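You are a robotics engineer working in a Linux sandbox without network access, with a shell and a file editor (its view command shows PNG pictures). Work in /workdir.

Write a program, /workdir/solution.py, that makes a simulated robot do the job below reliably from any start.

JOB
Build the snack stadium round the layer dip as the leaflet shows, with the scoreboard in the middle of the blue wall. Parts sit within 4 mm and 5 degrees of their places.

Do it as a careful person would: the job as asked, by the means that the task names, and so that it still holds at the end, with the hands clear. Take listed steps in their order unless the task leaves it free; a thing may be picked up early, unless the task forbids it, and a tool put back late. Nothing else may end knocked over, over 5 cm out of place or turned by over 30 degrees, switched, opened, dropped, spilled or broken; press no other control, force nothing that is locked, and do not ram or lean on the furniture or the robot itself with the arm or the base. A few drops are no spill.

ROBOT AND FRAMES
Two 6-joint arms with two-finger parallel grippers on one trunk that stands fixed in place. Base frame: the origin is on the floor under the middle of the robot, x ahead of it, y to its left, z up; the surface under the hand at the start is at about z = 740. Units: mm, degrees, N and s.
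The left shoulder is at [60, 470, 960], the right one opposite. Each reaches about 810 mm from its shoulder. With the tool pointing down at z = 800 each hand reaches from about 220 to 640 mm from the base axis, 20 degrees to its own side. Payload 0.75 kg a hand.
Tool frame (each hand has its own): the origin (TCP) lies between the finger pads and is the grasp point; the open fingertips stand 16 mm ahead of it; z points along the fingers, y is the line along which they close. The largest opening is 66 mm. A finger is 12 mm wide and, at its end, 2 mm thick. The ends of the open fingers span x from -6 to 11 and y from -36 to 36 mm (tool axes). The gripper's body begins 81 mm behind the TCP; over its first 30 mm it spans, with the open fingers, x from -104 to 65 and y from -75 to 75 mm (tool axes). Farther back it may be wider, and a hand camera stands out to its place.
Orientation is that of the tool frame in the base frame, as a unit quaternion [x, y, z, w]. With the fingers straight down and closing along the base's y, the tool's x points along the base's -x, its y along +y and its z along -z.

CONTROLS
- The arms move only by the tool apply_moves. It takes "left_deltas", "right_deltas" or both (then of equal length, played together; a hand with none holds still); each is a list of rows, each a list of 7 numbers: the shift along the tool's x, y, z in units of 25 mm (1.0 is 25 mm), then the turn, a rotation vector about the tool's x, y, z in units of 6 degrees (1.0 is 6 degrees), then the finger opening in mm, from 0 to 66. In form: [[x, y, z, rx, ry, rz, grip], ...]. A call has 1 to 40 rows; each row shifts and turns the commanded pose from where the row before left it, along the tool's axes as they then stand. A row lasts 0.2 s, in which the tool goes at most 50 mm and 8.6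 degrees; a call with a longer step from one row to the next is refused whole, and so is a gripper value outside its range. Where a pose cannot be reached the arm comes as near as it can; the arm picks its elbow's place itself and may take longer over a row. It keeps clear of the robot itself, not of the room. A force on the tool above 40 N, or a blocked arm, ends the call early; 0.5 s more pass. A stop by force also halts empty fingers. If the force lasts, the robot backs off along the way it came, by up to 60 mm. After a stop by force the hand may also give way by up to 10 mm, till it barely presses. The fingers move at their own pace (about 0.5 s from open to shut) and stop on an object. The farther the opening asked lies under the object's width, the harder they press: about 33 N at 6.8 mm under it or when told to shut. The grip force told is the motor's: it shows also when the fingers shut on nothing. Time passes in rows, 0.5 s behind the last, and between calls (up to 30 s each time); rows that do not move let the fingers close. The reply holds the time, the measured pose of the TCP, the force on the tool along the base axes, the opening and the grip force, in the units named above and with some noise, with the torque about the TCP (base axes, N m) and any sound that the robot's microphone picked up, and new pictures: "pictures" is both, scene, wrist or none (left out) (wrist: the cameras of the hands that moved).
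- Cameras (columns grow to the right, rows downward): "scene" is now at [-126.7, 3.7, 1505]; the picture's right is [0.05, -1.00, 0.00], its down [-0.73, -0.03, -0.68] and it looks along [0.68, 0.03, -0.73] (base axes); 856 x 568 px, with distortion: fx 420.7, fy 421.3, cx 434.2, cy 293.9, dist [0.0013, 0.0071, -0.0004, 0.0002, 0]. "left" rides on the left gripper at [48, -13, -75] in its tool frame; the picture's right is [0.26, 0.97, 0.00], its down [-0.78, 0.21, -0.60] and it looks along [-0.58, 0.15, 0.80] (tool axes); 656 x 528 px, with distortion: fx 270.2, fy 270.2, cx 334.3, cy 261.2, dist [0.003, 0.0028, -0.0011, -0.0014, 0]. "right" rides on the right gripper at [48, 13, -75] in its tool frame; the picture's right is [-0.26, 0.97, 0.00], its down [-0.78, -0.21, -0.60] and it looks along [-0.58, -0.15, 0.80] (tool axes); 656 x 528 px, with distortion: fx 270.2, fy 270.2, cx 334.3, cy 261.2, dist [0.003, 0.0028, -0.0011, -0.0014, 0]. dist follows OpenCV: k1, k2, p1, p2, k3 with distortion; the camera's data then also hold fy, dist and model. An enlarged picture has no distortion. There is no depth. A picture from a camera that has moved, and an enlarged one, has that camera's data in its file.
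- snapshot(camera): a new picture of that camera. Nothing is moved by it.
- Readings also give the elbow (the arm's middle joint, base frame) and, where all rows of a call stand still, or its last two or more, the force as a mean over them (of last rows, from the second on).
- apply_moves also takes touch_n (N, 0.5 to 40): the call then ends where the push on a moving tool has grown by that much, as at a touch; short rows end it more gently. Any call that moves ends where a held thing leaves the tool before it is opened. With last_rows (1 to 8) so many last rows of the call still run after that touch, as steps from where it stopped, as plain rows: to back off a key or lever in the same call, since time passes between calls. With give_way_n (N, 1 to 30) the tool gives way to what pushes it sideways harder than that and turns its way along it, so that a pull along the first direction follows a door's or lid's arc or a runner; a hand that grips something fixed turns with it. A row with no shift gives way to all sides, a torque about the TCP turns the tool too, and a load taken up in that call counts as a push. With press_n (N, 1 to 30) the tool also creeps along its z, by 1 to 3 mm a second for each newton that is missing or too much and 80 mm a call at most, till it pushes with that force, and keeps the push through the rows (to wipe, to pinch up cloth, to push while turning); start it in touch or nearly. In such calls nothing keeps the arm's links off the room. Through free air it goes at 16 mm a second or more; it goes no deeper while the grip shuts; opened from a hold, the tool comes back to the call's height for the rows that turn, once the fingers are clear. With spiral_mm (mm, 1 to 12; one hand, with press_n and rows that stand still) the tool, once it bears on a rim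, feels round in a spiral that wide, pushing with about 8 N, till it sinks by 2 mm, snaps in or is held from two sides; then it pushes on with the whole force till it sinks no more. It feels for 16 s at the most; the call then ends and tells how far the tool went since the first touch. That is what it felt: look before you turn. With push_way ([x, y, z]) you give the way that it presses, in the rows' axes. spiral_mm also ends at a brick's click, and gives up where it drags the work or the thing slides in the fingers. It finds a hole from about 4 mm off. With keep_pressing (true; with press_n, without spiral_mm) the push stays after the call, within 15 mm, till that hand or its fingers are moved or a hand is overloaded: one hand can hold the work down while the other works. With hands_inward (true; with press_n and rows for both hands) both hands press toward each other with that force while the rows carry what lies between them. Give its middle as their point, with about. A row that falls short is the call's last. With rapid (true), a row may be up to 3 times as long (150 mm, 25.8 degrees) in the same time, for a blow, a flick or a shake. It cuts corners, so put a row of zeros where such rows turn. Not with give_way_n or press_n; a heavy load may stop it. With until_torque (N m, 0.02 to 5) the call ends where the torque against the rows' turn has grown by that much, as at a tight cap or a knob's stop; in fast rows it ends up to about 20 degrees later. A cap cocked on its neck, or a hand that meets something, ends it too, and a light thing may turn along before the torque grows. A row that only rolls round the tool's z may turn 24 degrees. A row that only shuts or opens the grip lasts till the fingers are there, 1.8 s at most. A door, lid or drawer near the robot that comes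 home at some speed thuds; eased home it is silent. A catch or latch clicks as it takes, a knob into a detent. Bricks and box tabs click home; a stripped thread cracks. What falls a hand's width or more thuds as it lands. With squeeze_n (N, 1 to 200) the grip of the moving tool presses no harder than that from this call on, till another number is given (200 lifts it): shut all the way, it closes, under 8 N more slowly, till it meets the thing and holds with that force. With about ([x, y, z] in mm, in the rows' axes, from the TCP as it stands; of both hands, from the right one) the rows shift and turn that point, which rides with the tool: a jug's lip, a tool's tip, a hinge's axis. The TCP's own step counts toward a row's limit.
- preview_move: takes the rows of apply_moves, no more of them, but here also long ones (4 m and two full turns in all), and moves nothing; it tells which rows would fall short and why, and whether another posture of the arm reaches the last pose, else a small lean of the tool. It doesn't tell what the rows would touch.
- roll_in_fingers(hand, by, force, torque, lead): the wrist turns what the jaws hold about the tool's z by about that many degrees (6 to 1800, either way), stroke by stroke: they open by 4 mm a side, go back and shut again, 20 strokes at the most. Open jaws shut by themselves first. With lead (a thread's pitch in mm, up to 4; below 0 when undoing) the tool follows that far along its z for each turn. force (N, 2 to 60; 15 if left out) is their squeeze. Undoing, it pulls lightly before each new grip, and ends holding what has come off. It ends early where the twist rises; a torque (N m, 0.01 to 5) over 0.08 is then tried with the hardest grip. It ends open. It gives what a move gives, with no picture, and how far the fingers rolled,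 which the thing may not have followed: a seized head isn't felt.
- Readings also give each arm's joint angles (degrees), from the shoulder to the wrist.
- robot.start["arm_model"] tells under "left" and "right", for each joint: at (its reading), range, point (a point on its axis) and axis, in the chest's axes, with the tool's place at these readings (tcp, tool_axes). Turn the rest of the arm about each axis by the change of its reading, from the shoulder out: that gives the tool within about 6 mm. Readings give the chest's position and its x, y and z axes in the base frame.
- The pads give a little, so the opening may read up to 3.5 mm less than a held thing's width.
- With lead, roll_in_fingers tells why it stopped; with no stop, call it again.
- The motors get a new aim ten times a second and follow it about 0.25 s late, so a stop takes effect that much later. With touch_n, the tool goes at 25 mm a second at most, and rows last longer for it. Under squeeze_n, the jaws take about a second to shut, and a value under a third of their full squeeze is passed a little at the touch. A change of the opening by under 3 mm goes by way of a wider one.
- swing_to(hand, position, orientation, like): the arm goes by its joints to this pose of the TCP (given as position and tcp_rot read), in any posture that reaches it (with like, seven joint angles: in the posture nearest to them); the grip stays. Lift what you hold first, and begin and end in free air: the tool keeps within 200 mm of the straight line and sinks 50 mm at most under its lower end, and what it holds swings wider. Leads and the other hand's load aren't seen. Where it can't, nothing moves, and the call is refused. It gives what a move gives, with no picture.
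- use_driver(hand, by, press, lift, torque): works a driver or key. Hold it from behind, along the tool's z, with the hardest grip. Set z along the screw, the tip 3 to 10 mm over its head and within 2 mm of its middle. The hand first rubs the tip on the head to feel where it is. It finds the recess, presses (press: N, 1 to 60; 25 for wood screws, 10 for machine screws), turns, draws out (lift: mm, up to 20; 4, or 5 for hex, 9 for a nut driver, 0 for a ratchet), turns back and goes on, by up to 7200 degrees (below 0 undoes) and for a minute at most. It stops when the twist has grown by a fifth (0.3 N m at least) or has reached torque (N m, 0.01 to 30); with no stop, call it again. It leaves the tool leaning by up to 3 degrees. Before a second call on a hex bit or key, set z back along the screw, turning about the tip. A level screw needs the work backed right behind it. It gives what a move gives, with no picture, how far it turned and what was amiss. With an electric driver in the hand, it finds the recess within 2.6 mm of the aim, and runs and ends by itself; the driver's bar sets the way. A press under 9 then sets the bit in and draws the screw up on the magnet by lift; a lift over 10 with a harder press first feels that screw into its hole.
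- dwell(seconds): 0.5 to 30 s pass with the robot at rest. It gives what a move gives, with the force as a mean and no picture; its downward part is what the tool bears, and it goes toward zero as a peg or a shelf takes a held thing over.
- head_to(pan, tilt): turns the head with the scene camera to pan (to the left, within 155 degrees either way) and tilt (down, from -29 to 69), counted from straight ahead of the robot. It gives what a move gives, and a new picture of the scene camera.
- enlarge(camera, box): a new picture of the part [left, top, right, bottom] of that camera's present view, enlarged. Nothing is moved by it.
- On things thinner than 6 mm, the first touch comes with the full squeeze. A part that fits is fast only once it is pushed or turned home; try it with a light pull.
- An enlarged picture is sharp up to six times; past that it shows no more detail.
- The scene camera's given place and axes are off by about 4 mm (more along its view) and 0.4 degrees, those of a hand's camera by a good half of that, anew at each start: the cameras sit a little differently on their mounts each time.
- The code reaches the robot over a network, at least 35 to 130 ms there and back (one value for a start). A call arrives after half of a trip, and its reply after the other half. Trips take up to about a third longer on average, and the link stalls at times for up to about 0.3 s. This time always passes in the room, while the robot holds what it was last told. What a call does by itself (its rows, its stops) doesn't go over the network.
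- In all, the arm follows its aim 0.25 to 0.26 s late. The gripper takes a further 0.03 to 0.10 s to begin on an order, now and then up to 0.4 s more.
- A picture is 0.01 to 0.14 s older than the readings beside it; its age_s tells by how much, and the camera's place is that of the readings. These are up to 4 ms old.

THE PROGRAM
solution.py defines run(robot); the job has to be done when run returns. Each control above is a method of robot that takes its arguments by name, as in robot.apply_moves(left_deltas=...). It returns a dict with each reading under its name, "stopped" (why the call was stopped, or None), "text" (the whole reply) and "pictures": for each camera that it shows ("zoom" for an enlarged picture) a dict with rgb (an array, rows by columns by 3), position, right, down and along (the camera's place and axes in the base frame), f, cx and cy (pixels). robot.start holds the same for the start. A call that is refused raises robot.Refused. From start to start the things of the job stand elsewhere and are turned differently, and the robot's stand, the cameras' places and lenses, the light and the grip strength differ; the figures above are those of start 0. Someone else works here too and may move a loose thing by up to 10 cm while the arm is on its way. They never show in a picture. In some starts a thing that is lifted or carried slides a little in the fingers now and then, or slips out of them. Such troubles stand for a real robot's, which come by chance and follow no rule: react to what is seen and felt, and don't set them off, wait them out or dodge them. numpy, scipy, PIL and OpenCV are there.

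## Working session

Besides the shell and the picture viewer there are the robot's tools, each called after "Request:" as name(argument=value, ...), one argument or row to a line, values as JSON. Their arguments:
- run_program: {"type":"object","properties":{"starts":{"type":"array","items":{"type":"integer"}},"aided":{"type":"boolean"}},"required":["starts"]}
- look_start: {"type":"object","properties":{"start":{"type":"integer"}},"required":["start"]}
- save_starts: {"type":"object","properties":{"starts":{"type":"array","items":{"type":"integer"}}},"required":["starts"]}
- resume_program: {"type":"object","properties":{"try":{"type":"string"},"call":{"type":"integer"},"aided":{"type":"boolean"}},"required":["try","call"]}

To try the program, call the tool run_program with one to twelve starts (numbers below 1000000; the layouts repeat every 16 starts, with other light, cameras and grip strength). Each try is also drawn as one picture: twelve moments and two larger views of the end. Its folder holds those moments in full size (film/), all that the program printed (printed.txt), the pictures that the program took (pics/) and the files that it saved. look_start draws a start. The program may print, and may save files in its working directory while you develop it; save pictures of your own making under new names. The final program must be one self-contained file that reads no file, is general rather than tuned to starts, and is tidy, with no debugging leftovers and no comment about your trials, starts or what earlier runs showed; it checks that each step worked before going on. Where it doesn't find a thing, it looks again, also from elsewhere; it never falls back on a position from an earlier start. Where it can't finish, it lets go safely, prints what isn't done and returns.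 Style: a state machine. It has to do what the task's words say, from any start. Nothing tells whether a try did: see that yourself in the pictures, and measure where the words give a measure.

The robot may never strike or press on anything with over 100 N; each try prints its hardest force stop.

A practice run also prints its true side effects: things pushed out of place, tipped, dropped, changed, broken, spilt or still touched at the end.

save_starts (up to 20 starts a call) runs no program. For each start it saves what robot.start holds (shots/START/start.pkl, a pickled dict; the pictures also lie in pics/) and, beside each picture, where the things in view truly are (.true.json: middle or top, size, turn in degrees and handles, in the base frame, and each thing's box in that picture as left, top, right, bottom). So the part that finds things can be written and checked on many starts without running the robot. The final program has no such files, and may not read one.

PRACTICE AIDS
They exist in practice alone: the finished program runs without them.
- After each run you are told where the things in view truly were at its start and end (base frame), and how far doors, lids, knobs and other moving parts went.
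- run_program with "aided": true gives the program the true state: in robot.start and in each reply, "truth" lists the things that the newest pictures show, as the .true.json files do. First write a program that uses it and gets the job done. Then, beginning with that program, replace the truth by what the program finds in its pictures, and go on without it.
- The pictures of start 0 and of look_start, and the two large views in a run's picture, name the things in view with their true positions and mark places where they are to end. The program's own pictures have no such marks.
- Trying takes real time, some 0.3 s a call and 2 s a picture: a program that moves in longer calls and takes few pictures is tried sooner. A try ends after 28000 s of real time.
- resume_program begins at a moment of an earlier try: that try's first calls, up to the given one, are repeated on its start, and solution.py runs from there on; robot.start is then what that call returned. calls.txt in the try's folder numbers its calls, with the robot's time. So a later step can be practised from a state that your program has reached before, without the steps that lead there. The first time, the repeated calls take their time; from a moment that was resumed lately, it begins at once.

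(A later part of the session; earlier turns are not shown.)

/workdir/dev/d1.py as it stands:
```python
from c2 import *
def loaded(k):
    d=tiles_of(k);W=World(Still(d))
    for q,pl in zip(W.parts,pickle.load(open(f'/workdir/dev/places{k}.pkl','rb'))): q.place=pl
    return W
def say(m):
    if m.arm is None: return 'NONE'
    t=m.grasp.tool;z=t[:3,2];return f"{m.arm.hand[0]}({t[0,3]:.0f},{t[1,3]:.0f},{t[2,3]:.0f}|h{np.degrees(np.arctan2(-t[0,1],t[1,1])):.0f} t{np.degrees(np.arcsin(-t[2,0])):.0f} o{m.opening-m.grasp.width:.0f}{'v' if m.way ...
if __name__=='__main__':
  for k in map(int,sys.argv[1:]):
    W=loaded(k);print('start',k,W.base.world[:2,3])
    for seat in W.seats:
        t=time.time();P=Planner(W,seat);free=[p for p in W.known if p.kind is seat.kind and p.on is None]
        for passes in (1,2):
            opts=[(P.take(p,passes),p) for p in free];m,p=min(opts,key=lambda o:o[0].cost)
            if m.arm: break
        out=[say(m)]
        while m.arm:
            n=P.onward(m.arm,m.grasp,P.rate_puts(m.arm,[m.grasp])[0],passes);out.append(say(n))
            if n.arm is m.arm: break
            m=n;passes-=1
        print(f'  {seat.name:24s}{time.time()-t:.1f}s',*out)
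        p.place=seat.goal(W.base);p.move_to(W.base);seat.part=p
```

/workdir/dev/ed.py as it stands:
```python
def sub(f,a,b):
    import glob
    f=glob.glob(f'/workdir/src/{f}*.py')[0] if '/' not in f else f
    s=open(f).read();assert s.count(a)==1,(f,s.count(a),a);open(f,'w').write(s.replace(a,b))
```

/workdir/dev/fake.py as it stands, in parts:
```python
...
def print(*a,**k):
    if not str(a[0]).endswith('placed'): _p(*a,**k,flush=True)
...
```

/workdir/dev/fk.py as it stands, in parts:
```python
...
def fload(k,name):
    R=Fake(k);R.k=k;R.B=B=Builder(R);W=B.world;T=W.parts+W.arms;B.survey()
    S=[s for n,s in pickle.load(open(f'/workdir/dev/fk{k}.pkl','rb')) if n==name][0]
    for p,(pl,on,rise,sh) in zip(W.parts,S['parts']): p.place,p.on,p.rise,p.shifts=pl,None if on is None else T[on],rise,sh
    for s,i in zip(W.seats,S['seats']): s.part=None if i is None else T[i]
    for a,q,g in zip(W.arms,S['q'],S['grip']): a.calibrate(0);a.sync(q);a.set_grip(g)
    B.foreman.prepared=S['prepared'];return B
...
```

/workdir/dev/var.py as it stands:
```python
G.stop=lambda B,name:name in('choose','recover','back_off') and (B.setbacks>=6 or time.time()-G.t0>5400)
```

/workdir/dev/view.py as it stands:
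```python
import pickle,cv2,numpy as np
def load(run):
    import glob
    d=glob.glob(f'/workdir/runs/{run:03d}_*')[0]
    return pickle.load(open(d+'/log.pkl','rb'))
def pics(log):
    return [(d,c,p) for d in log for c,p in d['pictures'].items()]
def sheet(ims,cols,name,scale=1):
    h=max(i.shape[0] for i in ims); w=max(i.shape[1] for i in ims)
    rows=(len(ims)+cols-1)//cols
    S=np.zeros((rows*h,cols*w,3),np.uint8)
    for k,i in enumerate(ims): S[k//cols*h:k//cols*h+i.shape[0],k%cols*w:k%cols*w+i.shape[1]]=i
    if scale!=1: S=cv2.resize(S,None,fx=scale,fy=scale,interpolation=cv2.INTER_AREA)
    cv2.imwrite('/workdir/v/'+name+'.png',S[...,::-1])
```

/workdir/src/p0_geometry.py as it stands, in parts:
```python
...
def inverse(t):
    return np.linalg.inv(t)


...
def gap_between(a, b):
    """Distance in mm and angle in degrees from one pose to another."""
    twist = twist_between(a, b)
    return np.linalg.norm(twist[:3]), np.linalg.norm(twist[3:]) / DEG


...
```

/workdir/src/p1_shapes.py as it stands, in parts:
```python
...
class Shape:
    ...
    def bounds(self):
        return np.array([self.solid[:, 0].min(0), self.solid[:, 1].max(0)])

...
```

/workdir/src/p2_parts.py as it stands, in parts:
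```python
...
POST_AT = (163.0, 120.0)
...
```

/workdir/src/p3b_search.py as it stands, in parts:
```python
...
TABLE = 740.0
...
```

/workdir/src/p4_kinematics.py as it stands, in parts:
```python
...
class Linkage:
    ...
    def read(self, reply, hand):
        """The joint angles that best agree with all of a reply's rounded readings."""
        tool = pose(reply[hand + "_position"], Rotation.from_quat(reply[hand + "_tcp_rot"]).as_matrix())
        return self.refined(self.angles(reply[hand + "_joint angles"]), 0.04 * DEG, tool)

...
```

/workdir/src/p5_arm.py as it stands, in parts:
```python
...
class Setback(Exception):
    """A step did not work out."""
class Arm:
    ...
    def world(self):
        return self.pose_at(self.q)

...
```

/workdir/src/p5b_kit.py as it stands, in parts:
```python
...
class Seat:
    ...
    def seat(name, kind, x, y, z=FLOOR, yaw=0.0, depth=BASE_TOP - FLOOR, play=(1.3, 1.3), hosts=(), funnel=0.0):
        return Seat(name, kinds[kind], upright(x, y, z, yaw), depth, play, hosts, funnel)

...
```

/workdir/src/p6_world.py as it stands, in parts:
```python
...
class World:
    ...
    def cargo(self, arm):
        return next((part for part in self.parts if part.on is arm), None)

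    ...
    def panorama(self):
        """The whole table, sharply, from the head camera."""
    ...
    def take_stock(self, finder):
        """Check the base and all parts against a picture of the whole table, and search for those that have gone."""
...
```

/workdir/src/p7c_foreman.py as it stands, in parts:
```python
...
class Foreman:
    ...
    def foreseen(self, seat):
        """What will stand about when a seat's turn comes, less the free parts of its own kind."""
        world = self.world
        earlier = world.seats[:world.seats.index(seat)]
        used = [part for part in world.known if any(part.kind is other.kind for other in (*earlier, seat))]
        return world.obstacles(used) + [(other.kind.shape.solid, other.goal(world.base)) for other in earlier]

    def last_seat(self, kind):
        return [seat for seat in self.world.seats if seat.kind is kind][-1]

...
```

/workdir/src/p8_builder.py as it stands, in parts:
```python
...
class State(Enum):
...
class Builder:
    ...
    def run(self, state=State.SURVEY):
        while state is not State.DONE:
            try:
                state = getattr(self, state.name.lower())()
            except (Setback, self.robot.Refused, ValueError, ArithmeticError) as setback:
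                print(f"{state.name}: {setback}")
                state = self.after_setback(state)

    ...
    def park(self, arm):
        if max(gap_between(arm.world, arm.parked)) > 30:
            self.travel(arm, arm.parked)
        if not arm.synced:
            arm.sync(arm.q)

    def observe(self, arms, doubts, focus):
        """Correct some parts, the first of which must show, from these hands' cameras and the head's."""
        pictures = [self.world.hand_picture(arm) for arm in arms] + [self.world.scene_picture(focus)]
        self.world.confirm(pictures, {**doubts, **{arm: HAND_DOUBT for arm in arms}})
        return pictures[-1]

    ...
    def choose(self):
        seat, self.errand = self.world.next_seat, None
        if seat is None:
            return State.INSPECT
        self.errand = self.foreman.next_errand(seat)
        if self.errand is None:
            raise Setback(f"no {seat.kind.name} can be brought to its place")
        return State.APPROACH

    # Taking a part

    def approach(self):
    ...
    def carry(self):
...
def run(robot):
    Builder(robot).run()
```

```bash
cd /workdir/dev; cat fake.py; cat log.py; cat mk.sh
```

```text
import lib
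from d1 import *
import traceback
class Fake:
    class Refused(Exception): pass
    def __init__(s,k):
        s.d=tiles_of(k);s.start=s.d['start'];s.K={h:Linkage(s.start,h) for h in('left','right')};s.q={h:s.K[h].read(s.start,h) for h in s.K};s.w={h:66. for h in s.K};s.t=0;s.i=0;s.calls=0;s.pics=0;s.worst={}
    def reply(s,pics={}):
        r=dict(s.start,stopped=None,time=s.t,pictures=pics);s.calls+=1
        for h,k in s.K.items():
            T=k.forward(s.q[h]);r[h+'_position']=T[:3,3].tolist();r[h+'_tcp_rot']=Rotation.from_matrix(T[:3,:3]).as_quat().tolist()
            r[h+'_joint angles']=np.insert(s.q[h]*k.sign/DEG,2,0).tolist();r[h+'_gripper_width']=s.w[h]
        return r
    def head_to(s,**k): return s.reply(s.d['head']['pictures'])
    def enlarge(s,**k): s.i+=1;s.pics+=1;return s.reply({'zoom':s.d['tiles'][(s.i-1)%6]})
    def swing_to(s,hand,position,orientation,like): s.q[hand]=s.K[hand].angles(like);s.t+=2;return s.reply()
    def apply_moves(s,pictures='none',left_deltas=None,right_deltas=None,**o):
        W=s.B.world
        for a,rows in zip(W.arms,(left_deltas,right_deltas)):
            if rows is None: continue
            h=a.hand;assert 1<=len(rows)<=40;T=s.K[h].forward(s.q[h]);qs=[]
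            for r in rows:
                assert np.linalg.norm(r[:3])*25<=50 and np.linalg.norm(r[3:6])*6<=8.6
                T=T@pose(np.array(r[:3])*25,rotation(np.array(r[3:6])*6*DEG));qs.append(s.K[h].solve(T))
            g=rows[-1][6]
            if g>0: s.w[h]=g
            elif s.w[h]!=getattr(s,'shut'+h,None) or W.cargo(a) is None and s.B.state.name=='GRASP':
                gr=s.B.errand.move.grasp;s.w[h]=(gr.squared or gr).width-.8;setattr(s,'shut'+h,s.w[h])
            s.q[h]=qs[-1];s.t+=.6+.2*len(rows);assert np.isfinite(qs).all()
            lim=s.K[h].limits;qs=np.array(qs)
            if (qs<lim[:,0]).any() or (qs>lim[:,1]).any(): print('   !! LIMIT',h,s.B.state.name,qs.min(0)/DEG,qs.max(0)/DEG)
            tools=np.array([s.K[h].forward(q) for q in qs]);c=W.cargo(a);e=s.B.errand
            for o in W.known+[W.other(a)]:
                if o is c or (e and o is e.part and g==0): continue
                S=Solids(o.solids() if o in W.arms else [(o.shape.solid,o.world)])
                gap=S.gap(hand_boxes(s.w[h],a.side),tools).min()
                cg=S.gap(c.shape.solid,tools@c.place).min() if c and s.B.state.name not in('PUSH','PECK','SET_DOWN','LIFT','TAKE_OVER') else 9
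                if min(gap,cg)<1: print(f'   !! near {s.B.state.name} {h} {getattr(o,"name","arm")} hand {gap:.1f} cargo {cg:.1f}')
            if c and c.kind.level:
                ln=max(lean_of(t@c.place) for t in tools)
                if ln>3: print('   !! lean',ln)
        return s.reply()
Arm.band=lambda s,q:np.zeros((2,6))
def _look(s,pictures,doubts,anchors=(),rounds=3):
    return {p:Seen(1,100) for p in doubts if p not in s.arms}
World.look=_look
def _hp(s,a): s.robot.pics+=1
World.hand_picture=World.scene_picture=_hp
World.close_up=lambda s,*a:None
World.locate_camera=lambda s,a:[0]
Arm.calibrate=lambda s,v:s.assume(s.errors+1e-9)
World.find_hold=lambda s,p:True
World.take_stock=lambda s,f:None
def _find_base(s,f):
    for q,pl in zip(s.parts,pickle.load(open(f'/workdir/dev/places{s.robot.k}.pkl','rb'))): q.place=pl
World.find_base=_find_base;World.level_head=World.find_lost=lambda s,f:None
class Finder:
    def __init__(s,p): s.picture=p
lib.Finder=Finder
def traced(name):
    old=getattr(Builder,name)
    def new(s):
        s.state=State[name.upper()];t=time.time();r=old(s);t=time.time()-t;e=s.errand
        if name=='choose' and r is State.APPROACH: print(f'\n  {s.robot.t:4.0f} {e.part.name}{e.part.world[:2,3].round()}->{e.seat.name if e.seat else "drag%s"%(twist_between(e.part.world,e.end)*[1,1,1,57,57,57])[[0,1,5]].round() if e.end is not None else "aside"} [{t:.0f}s]',say(e.move),'pinch' if e.move.grasp.squared else '',end=' ')
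        if name=='route': print(f'[{t:.0f}s]',say(e.move),(e.move.place[:2,3].round(),round(yaw_of(e.move.place))) if not e.seat.depth else '',end=' ')
        if name=='inspect' or (name=='choose' and UPTO and e.seat and UPTO in e.seat.name): return State.DONE
        return r
    setattr(Builder,name,new)
for st in State:
    if st is not State.DONE: traced(st.name.lower())
_p=print
def print(*a,**k):
    if not str(a[0]).endswith('placed'): _p(*a,**k,flush=True)
import os,builtins
UPTO=os.environ.get('UPTO')
Builder.release.__globals__['print']=print
for c in Builder.release.__closure__:
    if callable(c.cell_contents): c.cell_contents.__globals__['print']=print
if __name__=='__main__':
  for k in map(int,sys.argv[1:]):
    R=Fake(k);R.k=k;R.B=B=Builder(R);t=time.time();print('start',k,end='')
    try: B.run()
    except Exception: traceback.print_exc()
    print(f'\n== {k} sim {R.t:.0f} calls {R.calls} pics {R.pics} cpu {time.time()-t:.0f}')


# ---- development only ----
import pickle,traceback,time,builtins,os
np.set_printoptions(precision=1,suppress=True,linewidth=220)
D6=np.array([1,1,1,57.3,57.3,57.3])
LOG=open('log.txt','w',buffering=1)
def log(*a): builtins.print(*a,file=LOG)
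def print(*a):
    log('>>>',*a)
    if not str(a[0]).endswith('placed'): builtins.print(f'[{G.calls} L{G.n}]',*a)
class G: calls=0;n=0;B=None;looks=[];sends=[];picno={};t0=time.time();state=None;stop=None
class Counting:
    def __init__(s,r): s._r=r;s.start=r.start;s.Refused=r.Refused
    def __getattr__(s,n):
        f=getattr(s._r,n)
        def g(**k):
            G.calls+=1;r=f(**k);G.last=r if "time" in r else G.last
            for p in r.get('pictures',{}).values(): G.picno[id(p['rgb'])]=G.calls
            return r
        return g
def say(m):
    if m.arm is None: return 'NONE'
    t=m.grasp.tool;return f"{m.arm.hand[0]}({t[0,3]:.0f},{t[1,3]:.0f},{t[2,3]:.0f}|h{np.degrees(np.arctan2(-t[0,1],t[1,1])):.0f} t{np.degrees(np.arcsin(-t[2,0])):.0f} o{m.opening-m.grasp.width:.0f}{'v' if m.way[2]>.999 else 'z'}){m.cost:.1f}"+(' pinch' if m.grasp.squared else '')
def drawn(pic,sights):
    im=pic.rgb.copy()
    for s in sights:
        if s.picture is pic and s.count:
            for p,w in zip(s.pixels,getattr(s,'support',np.zeros(s.count))): cv2.circle(im,(int(p[0]*16),int(p[1]*16)),14,(0,255,0) if w>0.5 else (255,0,255),-1,cv2.LINE_AA,4)
    return im
def state_of(B):
    W=B.world;T=W.parts+W.arms;ix=lambda t:None if t is None else T.index(t)
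    return dict(parts=[(p.place,ix(p.on),p.rise,p.shifts) for p in W.parts],holds=[(p.anchor,p.grasp and vars(p.grasp)|dict(squared=None)) for p in W.parts],names=[s.name for s in W.seats],seats=[ix(s.part) for s in W.seats],
        arms=[{k:copy.deepcopy(getattr(a,k)) for k in('q','aim','errors','stand','grip','load','width','learned','white','synced')} for a in W.arms],
        head=W.overview and (W.overview.camera.world,W.overview.white),prepared=B.foreman.prepared,calls=G.calls)
def restore(B,S):
    W=B.world;T=W.parts+W.arms
    for p,(pl,on,rise,sh) in zip(W.parts,S['parts']): p.place,p.on,p.rise,p.shifts=pl,None if on is None else T[on],rise,sh
    for s,i in zip(W.seats,S['seats']): s.part=None if i is None else T[i]
    for a,d in zip(W.arms,S['arms']):
        a.assume(d['errors'])
        for k,v in d.items(): setattr(a,k,v)
    B.foreman.prepared=S['prepared']
_pinit=Picture.__init__
def pinit(s,data,white=None): _pinit(s,data,white);s.no=G.picno.get(id(data['rgb']));s.data={k:v for k,v in data.items() if k!='rgb'}
Picture.__init__=pinit
_look=World.look
def look(s,*a,**k): G.seen=_look(s,*a,**k);G.tries=getattr(G,'tries',0)+1;return G.seen
World.look=look
_confirm=World.confirm
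def confirm(s,pictures,doubts,*a,**k):
    G.n+=1;G.tries=0;T=s.parts+s.arms;before={t:(t.world if t in s.arms else t.place) for t in doubts};t0=time.time()
    G.looks.append(dict(n=G.n,state=G.state,S=state_of(G.B),doubts=[(T.index(t),d) for t,d in doubts.items()],pics=[(p.no,p.arm and p.arm.hand,p.data) for p in pictures]))
    try: return _confirm(s,pictures,doubts,*a,**k)
    finally:
        im=np.hstack([cv2.resize(drawn(p,s.sights),None,fx=528/p.rgb.shape[0],fy=528/p.rgb.shape[0],interpolation=cv2.INTER_AREA)[:528] for p in pictures])
        cv2.imwrite(f'L{G.n:03d}.jpg',im[...,::-1],[1,88])
        out=[]
        for t in doubts:
            if t in s.arms: out.append(f'{t.hand[0]}{twist_between(before[t],t.world)[:3]}w{t.width}'+''.join(f'c{twist_between(t.linkage.forward(t.q)@t.mount,p.told)[:3]}' for p in pictures if p.arm is t))
            else:
                sg=[g for g in s.sights if g.shape is t.shape and (t.on in s.arms or np.abs(g.frame.prior-before[t]).max()<1e-6)]
                out.append(f"{t.name[:9]} {'/'.join(f'{g.agreement:.2f}x{g.count}' for g in sg)} {twist_between(before[t],t.place)*D6}")
        e=G.B.errand;mf=''
        if e and e.turn is not None and G.state in('CARRY','ALIGN','PECK','BACK_OFF','PUSH','RELEASE'): mf=f'ERR{twist_between(np.eye(4),inverse(G.B.goal)@e.part.world)*D6} '+aimed()
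        log(f'    L{G.n} x{G.tries} {time.time()-t0:.1f}s',' | '.join(out),mf)
World.confirm=confirm
_send=Arm.send
def send(s,aims):
    q0=s.q.copy()
    try: _send(s,aims)
    finally: G.sends.append((G.calls,G.state,s.hand,np.array(aims),q0,s.q.copy(),s.load,s.reply['time'],s.reply[s.hand+'_wrist_force'],s.learned.copy()))
Arm.send=send
_follow=Arm.follow
def follow(s,path,learn=True):
    _follow(s,path,learn)
    log(f'      {s.hand[0]} n{len(path)} miss',twist_between(s.pose_at(path[-1]),s.world)*D6,'F',s.reply[s.hand+'_wrist_force'],aimed())
def aimed():
    B=G.B
    return f'h{B.heights.max()-B.errand.seat.rim:.1f} a{B.aiming.miss:.2f}' if G.state in('ALIGN','PECK','PUSH','BACK_OFF') else ''
_shake=Arm.shake
def shake(s,change):
    q=s.q+change;_shake(s,change);d=(s.q-q)/DEG
    log(f'      {s.hand[0]} n0 S',' '.join(f"{'W_ERPT'[j] if change[j] else 'wserpt'[j]}{d[j]:.2f}".replace('0.','.') for j in range(6) if change[j] or abs(d[j])>.06),aimed())
Arm.shake=shake
Arm.follow=follow
_cal=Arm.calibrate
def cal(s,views): r=_cal(s,views);log('cal',s.hand,r);return r
Arm.calibrate=cal
def save():
    pickle.dump(dict(looks=G.looks,sends=G.sends,start=G.B.robot.start,states=G.states),open('log.pkl','wb'))
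G.states={}
def traced(name):
    old=getattr(Builder,name)
    def new(s):
        G.state=name.upper();t=time.process_time()
        if name=='choose': G.states[G.calls]=state_of(s);save()
        log(f'  {G.state} call {G.calls} t{G.last["time"] if G.calls else 0:.0f} real {time.time()-G.t0:.0f}')
        if G.stop and G.stop(s,name): return State.DONE
        r=old(s);e=s.errand
        if name=='choose' and r is State.APPROACH: log(f'ERRAND {e.part.name}{e.part.world[:2,3].round()}->{e.seat.name if e.seat else "drag" if e.end is not None else "aside"} cpu{time.process_time()-t:.0f}',say(e.move))
        if name=='route': log('   route',say(e.move),e.move.place[:3,3])
        if name in('survey','search'): log('   lost',[p.name for p in s.world.lost])
        return r
    setattr(Builder,name,new)
for st in State:
    if st is not State.DONE: traced(st.name.lower())
def begin(robot):
    G.B=Builder(Counting(robot));return State.SURVEY
def run(robot):
    try:
        st=begin(robot);G.B.run(st)
    except Exception: builtins.print(traceback.format_exc()[-300:]);log(traceback.format_exc())
    save();builtins.print('seats',sum(s.part is not None for s in G.B.world.seats),'calls',G.calls,'real',round(time.time()-G.t0))
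#!/bin/bash
cd /workdir; cat src/p*.py "$@" > solution.py
```

```bash
cd /workdir/dev; export OMP_NUM_THREADS=1; cat > e.py <<'E'
from ed import sub
sub('p8','''            raise Setback(f"no {seat.kind.name} can be brought to its place")
        return State.APPROACH
''','''            raise Setback(f"no {seat.kind.name} can be brought to its place")
        if self.errand.seat is None and self.errand.end is None:
            self.view_table()
        return State.APPROACH
''')
sub('p8','''    def observe(self, arms, doubts, focus):''','''    def view_table(self):
        """A new picture of the whole table, with the empty hands out of the way."""
        for arm in self.world.arms:
            if not self.world.cargo(arm):
                self.park(arm)
        return self.world.panorama()

    def observe(self, arms, doubts, focus):''')
sub('p8','''        world = self.world
        for arm in world.arms:
            if not world.cargo(arm):
                self.park(arm)
        before = world.base.place
        world.take_stock(Finder(world.panorama()))
''','''        world, before = self.world, self.world.base.place
        world.take_stock(Finder(self.view_table()))
        for part in self.foreman.small_parts:
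            part.shifts = min(part.shifts, 1)
''')
s=open('fake.py').read()
s=s.replace("class Finder:\n","""_bare=World.bare
def _b(s,spots,radius):
    r=_bare(s,spots,radius)
    for q,pl in zip(s.parts,pickle.load(open(f'/workdir/dev/places{s.robot.k}.pkl','rb'))):
        if q.kind.loose and not q.kind.foot and max(gap_between(pl,q.world))>5: r|=(np.abs(carry(inverse(pl),spots+TABLE*Z)[:,:2])<q.shape.bounds[1,:2]+radius+10).all(1)&(spots[:,0]>=262+radius)
    return r
World.bare=_b
class Finder:
""")
open('fake.py','w').write(s)
E
python3 e.py; grep "^==" o1 o2 | tail -4; ps aux | grep fk.py | grep -v grep; cat lib.py | head -20; cat > t.py <<'E'
from fk import *
B=fload(2,'near right corner post');B.run(State.CHOOSE)
E
python3 t.py
```

```text
o2:== 0 seats 18 sim 980 calls 411 pics 442 cpu 92
o2:== 1 seats 18 sim 933 calls 391 pics 420 cpu 103
o2:== 2 seats 10 sim 645 calls 282 pics 274 cpu 116
o2:== 3 seats 18 sim 980 calls 405 pics 438 cpu 118
import glob,pickle,sys,time,json
for _f in sorted(glob.glob('/workdir/src/p*.py')):
    exec(compile(open(_f).read(),_f,'exec'))
from view import load,pics,sheet
np.set_printoptions(precision=2,suppress=True,linewidth=200)
def draw(pic,sights,scale=1,crop=None):
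    im=cv2.resize(pic.rgb,None,fx=scale,fy=scale,interpolation=cv2.INTER_CUBIC)
    hid=cv2.resize((pic.clear_to<1e4).astype(np.uint8),None,fx=scale,fy=scale,interpolation=cv2.INTER_NEAREST)
    cs,_=cv2.findContours((hid>0).astype(np.uint8),cv2.RETR_LIST,cv2.CHAIN_APPROX_SIMPLE); cv2.drawContours(im,cs,-1,(0,120,255),1)
    for s in sights:
        if s.picture is not pic or not s.count: continue
        sup=getattr(s,'support',np.zeros(s.count))
        if len(sup)!=s.count: sup=np.zeros(s.count)
        for p,w in zip(s.pixels,sup):
            q=((p+0.5)*scale-0.5)*16
            cv2.circle(im,(int(q[0]),int(q[1])),18,(0,255,0) if w>0.5 else (255,0,255),-1,cv2.LINE_AA,4)
    if crop is not None: im=im[int(crop[1]*scale):int(crop[3]*scale),int(crop[0]*scale):int(crop[2]*scale)]
    return im
def faces(sights,solids=(),fixed=(),sig=1.0,verbose=True):
    """joint LSQ of face offsets and frames"""

    15 corner post[340. 625.]->aside [2s] l(0,0,36|h-90 t-10 o16v)0.0  [5s] l(0,0,36|h-90 t-10 o16v)15.4 (array([295., 150.]), 180) 
    52 corner post[295. 150.]->near right corner post [1s] r(0,0,74|h-90 t30 o16z)10.1  [0s] r(0,0,74|h-90 t30 o16v)2.0  
    92 blue wall[488. 413.]->blue wall [1s] l(-40,0,50|h180 t-10 o10z)14.5  [0s] r(40,0,58|h180 t40 o16z)13.2  [0s] r(40,0,58|h180 t40 o16v)1.6  
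   156 red wall[494. 448.]->red wall [2s] l(20,0,58|h180 t10 o16z)1.3  [0s] l(20,0,58|h180 t10 o16v)0.2  
   197 white wall[474. 343.]->left white wall [14s] l(0,0,58|h180 t10 o16v)1.3  [0s] l(0,0,58|h180 t10 o16v)0.0  
   232 white wall[480. 377.]->right white wall [7s] l(-20,0,50|h180 t-30 o16v)13.2  [0s] r(40,0,58|h180 t30 o16z)12.9  [0s] r(40,0,58|h180 t30 o16v)1.4  
   291 scoreboard[565. 600.]->scoreboard [1s] l(42,0,47|h180 t60 o16v)7.1  [0s] l(42,0,47|h180 t60 o16v)4.4  
   336 pennant[557. 198.]->left pennant [6s] l(0,0,55|h-0 t30 o16z)0.3  [0s] l(0,0,55|h-0 t30 o16z)0.1  
   365 pennant[506. 198.]->right pennant [2s] l(0,0,86|h180 t20 o16v)14.7  [0s] r(0,0,46|h-0 t80 o16z)14.5  [0s] r(0,0,46|h-0 t80 o16v)2.8  The stadium is built.
```

```bash
cd /workdir/dev; export OMP_NUM_THREADS=1; cat > t.py <<'E'
import pickle,numpy as np
for k in range(16):
    P=pickle.load(open(f'places{k}.pkl','rb'))
    print(k,' '.join(f'({p[0,3]:.0f},{p[1,3]:.0f})' for p in [P[0],P[2],*P[8:12],P[-1]]))
E
python3 t.py; grep "^==" o1
```

```text
0 (478,-61) (420,176) (315,238) (297,-37) (767,238) (696,197) (698,112)
1 (482,48) (480,283) (447,350) (643,433) (664,145) (736,183) (668,336)
2 (487,-63) (466,200) (299,174) (325,287) (610,268) (660,165) (691,83)
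3 (482,-20) (498,232) (317,247) (343,519) (295,89) (698,212) (513,303)
4 (482,-162) (422,84) (542,426) (718,137) (292,9) (339,179) (631,50)
5 (481,-61) (422,178) (564,497) (303,31) (401,455) (625,184) (700,140)
6 (446,35) (486,290) (675,134) (310,350) (352,411) (383,603) (692,247)
7 (429,-8) (484,222) (415,533) (286,267) (563,289) (727,245) (658,96)
8 (483,-61) (461,208) (534,486) (294,-3) (661,131) (472,490) (744,185)
9 (498,-69) (425,179) (295,-37) (310,52) (328,265) (530,492) (675,221)
10 (487,-64) (471,189) (372,249) (308,85) (315,259) (680,-35) (657,187)
11 (483,-55) (475,179) (345,289) (688,57) (626,249) (424,479) (545,242)
12 (495,-64) (493,176) (419,525) (415,249) (290,140) (630,229) (728,161)
13 (507,-64) (474,182) (320,-72) (318,124) (600,504) (706,247) (713,155)
14 (425,-9) (393,245) (300,309) (608,101) (303,454) (338,547) (598,221)
15 (524,-5) (517,237) (354,273) (437,537) (347,165) (713,132) (722,277)
== 4 seats 18 sim 928 calls 393 pics 427 cpu 130
== 11 seats 18 sim 941 calls 395 pics 428 cpu 74
== 6 seats 18 sim 818 calls 350 pics 391 cpu 79
== 8 seats 18 sim 957 calls 402 pics 440 cpu 104
== 9 seats 18 sim 976 calls 408 pics 440 cpu 125
== 10 seats 18 sim 1101 calls 463 pics 489 cpu 210
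== 12 seats 18 sim 990 calls 420 pics 447 cpu 107
```

```bash
cd /workdir/dev; export OMP_NUM_THREADS=1; cat > e.py <<'E'
from ed import sub
sub('p5b','''    posts = {(s, t): seat(f"{end} {side} corner post", "corner post", s * POST_AT[0], t * POST_AT[1], play=(0.7, 0.7))
             for t, end in ends.items() for s, side in sides.items()}
''','''    posts = {(s, t): seat(f"{ends[t]} {sides[s]} corner post", "corner post", s * POST_AT[0], t * POST_AT[1], play=(0.7, 0.7))
             for s, t in ((-1, 1), (1, 1), (1, -1), (-1, -1))}
''')
E
python3 e.py; pkill -f fk.py; (python3 fk.py 2 15 13 0 5 > o1 2>&1 &) ; (python3 fk.py 6 11 4 10 9 > o2 2>&1 &) ; sleep 1; cat ../src/p5_arm.py ../src/p7_motion.py ../src/p7d_aiming.py
```

```text
# ---------------------------------------------------------------------------
# An arm: its calibration, its friction and its moves
# ---------------------------------------------------------------------------

# Expected sizes of the joints' offsets, their sag for each N m, the camera's slip on its mount,
# the shift and tilt of the arm's stand, and the errors in the two long links.
ERROR_SIZES = np.r_[np.array([1, 1, 1.5, 2, 2, 3]) * DEG, np.array([0, 0.1, 0.2, 0.4, 0.4, 0]) * DEG,
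                    np.full(3, 1.5), np.full(3, 0.25 * DEG), (7.0, 7.0, 4.0), np.array([0.6, 0.6, 0]) * DEG,
                    np.full(2, 1.5)]
ROW_LIMIT = (49.0, 8.4)
FINEST_STEP = np.array([0.015, 0.015, 0.02, 0.04, 0.04, 0.08]) * DEG

# For each joint: its friction, and its sag for each N m of the arm's own weight and of a load.
FRICTION = np.array([0.15, 0.21, 0.33, 0.15, 0.15, 0.17]) * DEG
OWN_SAG = np.array([0, 0.155, 0.09, 0.7, 0.8, 0]) * DEG
LOAD_SAG = np.array([0, 0.4, 0.4, 2.7, 3.0, 0]) * DEG

# A dying oscillation, its size for each joint, and how widely the joint's rest after it scatters.
SHAKE = (-1, -1, 0.7, 0.7, -0.4, 0.2, 0, 0)
SHAKE_SIZE = np.array([0.4, 0, 0.6, 0.9, 0.9, 0.9]) * DEG
SCATTER = np.array([0.10, 0, 0.20, 0.11, 0.11, 0.16]) * DEG
SHOULDER = 1


class Setback(Exception):
    """A step did not work out."""


class Arm:
    def __init__(self, robot, hand):
        self.robot, self.hand = robot, hand
        self.side = 1 if hand == "left" else -1
        self.linkage = Linkage(robot.start, hand)
        first = Picture(robot.start["pictures"][hand])
        self.white = first.white
        self.mount = inverse(self.linkage.home) @ first.told
        self.assume(np.zeros(len(ERROR_SIZES)))
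        self.grip = 66.0
        self.load, self.emptied = 0.0, False
        self.note(robot.start)
        self.aim, self.synced = self.q.copy(), False
        self.parked = pose((330, 640 * self.side, 1100), tool_turn(0))
        self.learned, self.way = np.zeros((2, 6)), np.zeros(6)

    def note(self, reply):
        self.reply = reply
        self.q = self.linkage.read(reply, self.hand)
        self.width = reply[self.hand + "_gripper_width"]
        self.emptied |= "left the tool" in (reply.get("stopped") or "")

    def note_camera(self, told):
        """The joints may have crept on since the last reading."""
        self.q = self.linkage.refined(self.q, 0.2 * DEG, told @ inverse(self.mount))

    def torques(self, q, load):
        """The pull of gravity on each joint, in N m."""
        tool, points, axes = self.linkage.links(q)
        masses = ((0.4 * points[1] + 0.6 * points[2], 0.8, 2), (0.5 * (points[2] + points[3]), 0.85, 3),
                  (points[3] + 80 * tool[:3, 2], 0.85, 6), (tool[:3, 3], load, 6))
        result = np.zeros(6)
        for place, mass, count in masses:
            lever = place - points[:count]
            result[:count] += (lever[:, 0] * axes[:count, 1] - lever[:, 1] * axes[:count, 0]) * mass * 9.81e-3
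        return result

    def assume(self, errors):
        self.errors = errors
        self.eye = nudged(self.mount, errors[12:18])
        shoulder = pose(self.linkage.shoulder)
        self.stand = nudged(shoulder, errors[18:24]) @ inverse(shoulder)
        self.model = copy.copy(self.linkage)
        self.model.upper += errors[24]
        self.model.fore += errors[25]

    @property
    def calibrated(self):
        return self.errors.any()

    def bend(self, q):
        return self.errors[:6] + self.errors[6:12] * self.torques(q, self.load)

    def pose_at(self, q):
        """Where the tool truly is when the motors read q."""
        return self.stand @ self.model.forward(q + self.bend(q))

    def angles_for(self, tool):
        q = self.model.solve(inverse(self.stand) @ tool)
        return q - self.bend(q - self.errors[:6])

    def reach(self, tool):
        """The angles for a pose, drawn in a little if it lies just out of reach; NaN if it lies farther out."""
        inward = unit(self.linkage.shoulder - carry(tool, -self.linkage.hand * Z))
        for distance in np.arange(0, 20, 0.5):
            q = self.angles_for(shifted(tool, inward * distance))
            if self.crook(q) > 8:
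                return q
        return np.full(6, np.nan)

    def crook(self, q):
        """How far the elbow is from straight, in degrees."""
        return (q[..., 2] + self.linkage.kink) / DEG - 90

    @property
    def world(self):
        return self.pose_at(self.q)

    def link_solids(self, q):
        """The forearm and the upper arm, each as a box and its pose."""
        _, joints, axes = self.model.links(q + self.errors[:6])
        solids = []
        for a, b, half in ((joints[3], joints[2], 34), (joints[2], joints[1], 70)):
            along = unit(b - a)
            frame = pose(a, np.column_stack([np.cross(axes[1], along), axes[1], along]))
            solids.append((box(half, 45, (-25, np.linalg.norm(b - a) + 30))[None], self.stand @ frame))
        return solids

    def solids(self):
        return [(hand_boxes(self.width, self.side), self.world), *self.link_solids(self.q)]

    def finger_pieces(self):
        return [carry(self.world, piece) for piece in finger_pieces(self.width)]

    def pieces(self):
        """Convex pieces of the fingers, the hand and the two long links, in the world."""
        solids = [(body_boxes(self.side), self.world), *self.link_solids(self.q)]
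        return self.finger_pieces() + [carry(place, corners_of(block)) for boxes, place in solids for block in boxes]

    def strain(self, tools, fine=False):
        """How awkward poses are for the arm: 0 for easy ones, infinite for those it cannot take.

        Fine work needs a well bent elbow."""
        q = self.model.solve(inverse(self.stand) @ tools) - self.errors[:6]
        crook, q = self.crook(q), q / DEG
        wrist = tools[..., :2, 3] - self.linkage.hand * tools[..., :2, 2] - self.linkage.shoulder[:2]
        needs = np.array([(45 - crook) / 28, (35 - q[..., 4]) / 23, (q[..., 4] - 108) / 14, (np.abs(q[..., 3]) - 80) / 55,
                          (np.abs(q[..., 5]) - 145) / 24, (230 - np.linalg.norm(wrist, axis=-1)) / 70,
                          (np.abs(q[..., 1] + 17) - 76) / 10])
        cost = 4 * (np.maximum(needs, 0) ** 3).sum(0) + fine * (np.maximum(30 - crook, 0) / 4) ** 2
        return np.where((needs < 1).all(0), cost, np.inf)

    def eased(self, tool, most=200.0):
        """The pose drawn in, or pushed out, as far as the arm needs."""
        if self.strain(tool) < 2.5:
            return tool
        inward = unit((self.linkage.shoulder - tool[:3, 3]) * (1, 1, 0))
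        steps = np.linspace(-most, most, 81)
        options = shifted(tool, np.outer(steps, inward))
        return options[np.argmin(np.clip(self.strain(options), 2.5, 1e3) + np.abs(steps) / 10)]

    def calibrate(self, views):
        """Fit the arm's errors to views: (angles, the camera's pose as seen, its covariance)."""
        slack = np.diag(np.r_[np.full(3, 0.15), np.full(3, 0.04 * DEG)] ** 2)
        weights = [np.linalg.inv(np.linalg.cholesky(0.1 * covariance + slack)) for _, _, covariance in views]

        def misses(values):
            self.assume(values * ERROR_SIZES)
            return np.concatenate([weight @ twist_between(self.pose_at(q) @ self.eye, camera)
                                   for (q, camera, _), weight in zip(views, weights)] + [values])

        values = least_squares(misses, np.zeros(len(ERROR_SIZES)), max_nfev=8).x
        return np.linalg.norm(misses(values)[:6 * len(views)].reshape(-1, 6), axis=1)

    def band(self, q):
        """How far the aim must lie below and above each joint for it to move."""
        own, pull = self.torques(q, 0), self.torques(q, self.load)
        half = FRICTION + 0.07 * DEG * np.abs(pull) * (np.arange(6) == SHOULDER)
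        middle = -own * OWN_SAG - (pull - own) * LOAD_SAG
        return np.array([middle - half, middle + half]) + self.learned

    def sync(self, q):
        """Swing to these angles, which also makes the robot's aim known."""
        tool = self.linkage.forward(q)
        like = np.insert(q * self.linkage.sign / DEG, 2, 0.0)
        self.note(self.robot.swing_to(hand=self.hand, position=tool[:3, 3].tolist(), like=like.tolist(),
                                      orientation=Rotation.from_matrix(tool[:3, :3]).as_quat().tolist()))
        self.aim, self.synced, self.way = q.copy(), True, np.zeros(6)

    def refresh(self):
        """Tell the robot the aim anew, for its own sum of the rows creeps away from it."""
        self.sync(self.aim)

    def rows(self, aims):
        rows, last = [], self.aim
        for aim in aims:
            count = 1
            while True:
                tools = [self.linkage.forward(q) for q in np.linspace(last, aim, count + 1)]
                if all((np.array(gap_between(a, b)) < ROW_LIMIT).all() for a, b in zip(tools, tools[1:])):
                    break
                count += 1
            rows += [row_between(a, b, self.grip) for a, b in zip(tools, tools[1:])]
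            last = aim
        return rows

    def send(self, aims):
        """Play aims for the joints; after an early stop the robot's aim is only roughly known."""
        rows = self.rows(aims)
        while rows:
            part, rows = rows[:40], rows[40:]
            self.note(self.robot.apply_moves(**{self.hand + "_deltas": part}, pictures="none"))
            if self.reply["stopped"]:
                self.aim, self.synced = self.q.copy(), False
                raise Setback(f"the {self.hand} arm stopped: {self.reply['stopped']}")
        self.aim = aims[-1].copy()

        self.grip = opening
        self.send([self.aim] * 2)

    def relax(self):
        """Stop pressing, without moving."""
        band = self.band(self.q)
        self.send([self.q + np.clip(self.aim - self.q, *(band + band.mean(0)) / 2)])
        self.way = np.zeros(6)

    def follow(self, path, learn=True):
        """Go through joint angles, with the aim leading each joint by its friction."""
        last, lead, run, aims = self.q, self.aim - self.q, np.zeros(6), []
        for q in path:
            low, high = self.band(q)
            step = (q - last) * (np.abs(q - last) > FINEST_STEP)
            last, run = last + step, np.where(run * step < 0, step, run + step)
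            lead = np.where(run > 0, high, np.where(run < 0, low, lead))
            aims.append(last + lead)
        self.send(aims)
        self.way = np.where(run == 0, self.way, np.sign(run))
        if learn:
            short = np.clip(last - self.q, -0.7 * DEG, 0.7 * DEG) * (np.abs(run) > 0.5 * DEG)
            self.learn(np.where([run < 0, run > 0], 0.6, 0.3) * short)

    def learn(self, change):
        self.learned = np.clip(self.learned + change, -1.2 * DEG, 1.2 * DEG)

    def shake(self, change):
        """Turn some joints by less than their friction allows, and leave none on the verge of slipping."""
        moved, target = change != 0, self.q + change
        rest = np.where(moved, target + self.band(target).mean(0), self.aim - 0.7 * FRICTION * self.way)
        self.send([rest + moved * SHAKE_SIZE * swing for swing in SHAKE])
        self.way = np.zeros(6)
        self.learn(0.5 * moved * (target - self.q))

    def nodded(self, q, point, rise):
        """The angles after the shoulder alone has raised a point in the hand."""
        return q + np.eye(6)[SHOULDER] * rise / self.linkage.jacobian(q, point)[2, SHOULDER]

    def nod(self, point, rise, learn=True):
        self.follow([self.nodded(self.q, point, rise * share) for share in (0.5, 1)], learn)

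    def paced(self, corners, speed=1.0):
        """Rows along a line through joint angles that start and end gently."""
        corners = np.array([self.q, *corners])
        if not np.isfinite(corners).all():
            raise Setback(f"the {self.hand} arm cannot reach that far")
        fine = np.concatenate([np.linspace(a, b, 8, endpoint=False) for a, b in zip(corners, corners[1:])]
                              + [corners[-1:]])
        tools = [self.linkage.forward(q) for q in fine]
        steps = [(np.array(gap_between(a, b)) / ROW_LIMIT).max() / 0.85 for a, b in zip(tools, tools[1:])]
        run = np.r_[0, np.cumsum(steps)] + 1e-9 * np.arange(len(fine))
        marks = [run[-1]]
        while marks[-1] > 0:
            marks.append(marks[-1] - min(speed, 0.03 + 1.2 * (run[-1] - marks[-1]), 0.25 + 0.5 * marks[-1]))
        return np.column_stack([np.interp(marks[-2::-1] + marks[:1], run, joint) for joint in fine.T])

    def swing(self, corners, speed=1.0, learn=True):
        self.follow(self.paced(corners, speed), learn)

    def line(self, *tools, speed=0.3, learn=True):
        """Go through poses in straight lines."""
        path = []
        for start, end in zip((self.world, *tools), tools):
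            twist = twist_between(start, end)
            count = int(np.linalg.norm(twist[:3]) / 15) + 1
            path += [self.reach(nudged(start, twist * k / count)) for k in range(1, count + 1)]
        self.swing(path, speed, learn)

    def settle(self, tool, tolerance, tries=3):
        """Correct in free air till the tool is within a tolerance, in mm and degrees."""
        for _ in range(tries):
            if max(gap_between(self.world, tool)) > tolerance:
                self.line(tool, speed=0.2)


# ---------------------------------------------------------------------------
# Travel: clear paths through free air
# ---------------------------------------------------------------------------

TRAVEL_GAP = 14.0


class Pilot:
    """Takes an arm, and what it holds, up over all parts and down to a pose."""

    def __init__(self, world, arm):
        self.arm, self.cargo, self.headroom = arm, world.cargo(arm), world.headroom
        self.bodies = [(hand_boxes(max(arm.grip, arm.width), arm.side), np.eye(4))]
        if self.cargo:
            self.bodies.append((self.cargo.shape.solid, self.cargo.place))
        self.things = Solids(world.things([self.cargo]) + world.other(arm).solids())
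        self.room = Solids(world.room())

    def lowest(self, tool):
        return min(lowest(boxes, tool @ place) for boxes, place in self.bodies)

    def levelled(self, tool):
        if not (self.cargo and self.cargo.kind.level):
            return tool
        up = (tool @ self.cargo.place)[:3, 2]
        return nudged(tool, np.r_[0, 0, 0, unit(np.cross(up, Z)) * np.arccos(np.clip(up[2], -1, 1))])

    def climb(self, tool):
        """Joint angles from a pose up to the headroom, drawn in on the way as far as there is room."""
        arm, rise = self.arm, max(0.0, self.headroom - self.lowest(tool))
        heights = np.linspace(0, rise, int(np.ceil(rise / 15)) + 1)
        free = next((h for h in heights if self.gap(arm.reach(shifted(tool, Z * h))[None]) > 0), 0)
        paths = [np.array([arm.reach(arm.eased(shifted(tool, Z * h), slope * max(h - free, 0))) for h in heights])
                 for slope in (0.6, 0.3, 0)]
        return max(paths, key=lambda path: min(self.gap(path[len(path) > 1:]), 3))

    def cruise(self, tools):
        """Joint angles from pose to pose, kept level and above the headroom."""
        corners = np.array([self.arm.angles_for(tool) for tool in tools])
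        if not np.isfinite(corners).all():
            return corners
        path = [corners[0]]
        for a, b in zip(corners, corners[1:]):
            for q in np.linspace(a, b, int(np.abs(b - a).max() / (3 * DEG)) + 2)[1:]:
                tool = self.levelled(self.arm.pose_at(q))
                rise = max(0.0, self.headroom - self.lowest(tool))
                plain = rise < 0.1 and not (self.cargo and self.cargo.kind.level)
                path.append(q if plain else self.arm.angles_for(self.arm.eased(shifted(tool, Z * rise))))

    def gap(self, path):
        """The least gap along a path; minus infinity if the arm cannot follow it."""
        if not np.isfinite(path).all() or np.abs(np.diff(path, axis=0)).max(initial=0) > 30 * DEG:
            return -np.inf
        tools = np.array([self.arm.pose_at(q) for q in path])
        boxes, places = zip(*(self.arm.link_solids(q)[0] for q in path))
        return min(self.things.gap(boxes[0], np.array(places)).min(),
                   *(solids.gap(boxes, tools @ place).min() for solids in (self.things, self.room) for boxes, place in self.bodies))

    def detours(self, tool):
        return [[], [self.arm.eased(shifted(tool, Z * 90))], [self.arm.eased(shifted(tool, -80 * tool[:3, 2]))]]

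    def way_down(self, tool):
        path = self.climb(tool)[::-1]
        if self.gap(path) < 0:
            raise Setback(f"the way down is not clear for the {self.arm.hand} arm")
        return path

    def way_up(self):
        """From where the arm is; by the shoulder alone if it is too far stretched to rise straight."""
        arm, path = self.arm, self.climb(self.arm.world)
        if np.isfinite(path).all():
            return path
        return np.array([arm.nodded(arm.q, arm.world[:3, 3], 15.0 * step) for step in range(len(path))])

    def path_to(self, tool):
        rising, sinking = self.way_up(), self.way_down(tool)
        up, down = self.arm.pose_at(rising[-1]), self.arm.pose_at(sinking[0])
        hub = self.arm.eased(self.levelled(pose((400, 380 * self.arm.side, 1080), tool_turn(-20 * self.arm.side, 25))))
        wanted = min(TRAVEL_GAP, self.gap(rising[-1:]) - 1, self.gap(sinking[:1]) - 1)
        best_gap, best = -np.inf, None
        for middle, first, last in itertools.product(([], [hub]), self.detours(up), self.detours(down)):
            path = self.cruise([up, *first, *middle, *last, down])
            gap = self.gap(path)
            if gap > best_gap:
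                best_gap, best = gap, path
            if gap >= wanted:
                break
        if best_gap < min(4.0, wanted):
            raise Setback(f"no clear path for the {self.arm.hand} arm")
        return [*rising[1:], *best[1:], *sinking]

    def rise(self):
        self.arm.swing(self.way_up(), 0.3)

    def over(self, tool):
        return self.arm.pose_at(self.way_down(tool)[0])

    def sink(self, tool):
        self.arm.swing(self.way_down(tool), 0.3)

    def go(self, tool):
        self.arm.swing(self.path_to(tool), 0.7 if self.cargo else 1.0)


# ---------------------------------------------------------------------------
# Aiming a held part at its socket
# ---------------------------------------------------------------------------

TRIMMING_JOINTS = [list(joints) for count in (1, 2, 3) for joints in itertools.combinations((0, 2, 3, 4, 5), count)]
DICE = np.random.default_rng(0).normal(size=(300, 6))


class Aiming:
    """Where a part's foot would cross the rim if the shoulder alone let it down, in parts of the socket's play."""

    def __init__(self, part, seat, aim):
        arm, foot, small = part.on, part.sole, 1e-3

        def placed(q):
            return inverse(aim) @ arm.pose_at(q) @ part.place

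        q, nod = arm.q, np.eye(6)[SHOULDER] * small
        q = q + nod * (seat.rim - placed(q)[2, 3]) / (placed(q + nod) - placed(q))[2, 3]
        offsets = carry(placed(q), foot) - foot
        slopes = np.array([carry(placed(q + step), foot) - foot - offsets for step in np.eye(6) * small]) / small
        arc = slopes[SHOULDER] / slopes[SHOULDER, :, 2:]
        crossing = (offsets - arc * (offsets[:, 2:] - seat.rim))[:, :2]
        self.misses = (crossing / seat.play).ravel()
        self.slopes = ((slopes - arc * slopes[..., 2:])[..., :2] / seat.play).reshape(6, -1)
        self.miss = np.abs(self.misses).max()
        self.far = np.abs(crossing).max() > 3.5 or lean_of(placed(q)) > 1.3 or abs(yaw_of(placed(q))) > 1.8

    def correction(self):
        """The change of a few joints that is most likely to line the part up, given how they scatter."""
        options = []
        for joints in TRIMMING_JOINTS:
            slopes, change = self.slopes[joints], np.zeros(6)
            change[joints] = np.linalg.solve(slopes @ slopes.T + np.eye(len(joints)) * (0.5 / DEG) ** 2, -slopes @ self.misses)
            outcomes = self.misses + (change + DICE * SCATTER * np.where(change, 1, 0.6)) @ self.slopes
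            options.append((np.mean(1 / (1 + (np.abs(outcomes).max(1) / 0.6) ** 6)), change))
        return max(options, key=lambda option: option[0])[1]
```

```bash
cd /workdir/dev; sleep 560; grep -h "^==" o1 o2
```

```text
== 2 seats 18 sim 1099 calls 508 pics 489 cpu 113
== 15 seats 18 sim 1165 calls 534 pics 504 cpu 105
== 13 seats 18 sim 1067 calls 487 pics 471 cpu 82
== 0 seats 18 sim 1088 calls 481 pics 466 cpu 102
== 6 seats 18 sim 891 calls 394 pics 397 cpu 84
== 11 seats 18 sim 1034 calls 447 pics 440 cpu 90
== 4 seats 18 sim 1011 calls 463 pics 451 cpu 114
== 10 seats 18 sim 1158 calls 524 pics 499 cpu 140
== 9 seats 18 sim 1066 calls 470 pics 458 cpu 91
```

```bash
cd /workdir/dev; grep -hE "^start|corner post|!!|:" o1 o2 | grep -vE "near ALIGN left dip dish" | cut -c1-170 | awk '/^start/ || /near (right|left) corner/ || /!!/ || /CHOOSE/' | head -60; sed -i 's/>5400/>9000/' var.py; cat var.py; cat mkv.py | head -20; pkill -f fk.py
```

```text
start 2
   679 corner post[295. 150.]->near right corner post [3s] r(0,0,46|h90 t30 o16z)0.3  [0s] r(0,0,46|h90 t30 o16v)0.0  
   720 corner post[295. 625.]->near left corner post [2s] l(0,0,46|h-0 t40 o16v)0.6  [0s] l(0,0,46|h-0 t40 o16v)0.2  
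start 15
   335 blue tray[ 583. -326.]->blue tray [1s] r(-45,0,43|h-0 t30 o10v)11.5  [0s] r(-45,0,43|h-0 t30 o4v)5.3     !! near RELEASE right dip dish hand -0.1 cargo 9.0
   743 corner post[340. 625.]->near right corner post [3s] l(0,0,60|h-0 t50 o16v)2.5  [0s] l(0,0,60|h-0 t50 o16v)1.6  
   790 corner post[437. 537.]->near left corner post [1s] l(0,0,46|h-90 t20 o16z)0.1  [0s] l(0,0,46|h-90 t20 o16v)0.0  
start 13
   654 corner post[280.  25.]->near right corner post [2s] r(0,0,46|h90 t20 o16v)0.1  [0s] r(0,0,46|h90 t20 o16v)0.0  
   694 corner post[706. 247.]->near left corner post [1s] l(0,0,46|h-0 t40 o16v)0.5  [0s] l(0,0,46|h-0 t40 o16v)0.2  
start 0
   649 corner post[460. 550.]->near right corner post [2s] l(0,0,74|h-90 t60 o16v)6.1  [0s] l(0,0,74|h-90 t60 o16v)5.0  
   698 corner post[400. 550.]->near left corner post [1s] l(0,0,46|h-0 t20 o16v)0.1  [0s] l(0,0,46|h-0 t20 o16v)0.0  
start 5
start 6
   338 goal post[485. 292.]->right goal post [1s] l(0,25,82|h-90 t40 o16v)6.8  [0s] l(0,25,82|h-90 t40 o16z)4.3     !! near ALIGN left black tray hand 25.0 cargo -3.6
   !! near ALIGN left black tray hand 25.0 cargo -0.7
   504 corner post[383. 603.]->near right corner post [2s] l(0,0,46|h-90 t30 o16z)0.2  [0s] l(0,0,46|h-90 t30 o16z)0.0  
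   550 corner post[352. 411.]->near left corner post [1s] l(0,0,46|h-0 t30 o16z)0.6  [0s] l(0,0,46|h-0 t30 o16v)0.0  
start 11
   604 corner post[424. 479.]->near right corner post [3s] l(0,0,60|h180 t60 o16v)5.7  [0s] l(0,0,60|h180 t60 o16v)4.4  
   649 corner post[345. 289.]->near left corner post [2s] l(0,0,46|h90 t20 o16z)0.2  [0s] l(0,0,46|h90 t20 o16v)0.0  
start 4
   522 corner post[295. 150.]->near right corner post [2s] r(0,0,46|h-0 t30 o16z)0.2  [0s] r(0,0,46|h-0 t30 o16v)0.0  
   564 corner post[415. 350.]->near left corner post [1s] l(0,0,46|h-90 t20 o16v)0.1  [0s] l(0,0,46|h-90 t20 o16v)0.0  
start 10
   677 corner post[372. 249.]->near right corner post [2s] l(0,0,74|h-0 t70 o16z)9.1  [0s] l(0,0,74|h-0 t70 o16v)7.7  
   727 corner post[280. 350.]->near left corner post [1s] l(0,0,46|h-0 t20 o16v)0.1  [0s] l(0,0,46|h-0 t20 o16v)0.0  
start 9
   606 corner post[280. 100.]->near right corner post [2s] r(0,0,46|h-0 t20 o16v)0.1  [0s] r(0,0,46|h-0 t20 o16v)0.0  
   654 corner post[530. 492.]->near left corner post [1s] l(0,0,46|h180 t20 o16z)0.1  [0s] l(0,0,46|h180 t20 o16v)0.0  
G.stop=lambda B,name:name in('choose','recover','back_off') and (B.setbacks>=6 or time.time()-G.t0>9000)
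"""mkv.py seconds start:seatwords,... : write var.py that keeps only some seats"""
import sys,pickle
V={}
for a in sys.argv[2:]:
    k,w=a.split(':');V[tuple(pickle.load(open(f'/workdir/shots/{k}/start.pkl','rb'))['head pan, tilt'])+tuple(round(x/20) for x in pickle.load(open(f'/workdir/shots/{k}/start.pkl','rb'))['left_position'])]=w.split(',')
open('/workdir/dev/var.py','w').write(f'''
G.stop=lambda B,name:name in('choose','recover','back_off') and (B.setbacks>=5 or time.time()-G.t0>{sys.argv[1]})
V={V}
_begin=begin
def begin(robot):
    st=_begin(robot);me=np.r_[robot.start['head pan, tilt'],np.array(robot.start['left_position'])/20]
    k=min(V,key=lambda k:np.abs(me-k).sum())
    if np.abs(me-k).sum()<3: G.B.world.seats[:]=[s for s in G.B.world.seats if any(w.replace('_',' ') in s.name for w in V[k])]
    G.B.world.all_seats=make_seats(G.B.world.kinds)
    return st
Foreman.small_parts=property(lambda s:[p for p in s.world.known if p.kind.pinches and p.on is None and any(x.kind is p.kind for x in s.world.seats)])
''')
```

```bash
cd /workdir/dev; ./mk.sh dev/log.py dev/var.py; python3 -c "import ast;ast.parse(open('/workdir/solution.py').read())"; ps aux | grep fk.py | grep -v grep
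```

```text
(no output)
```

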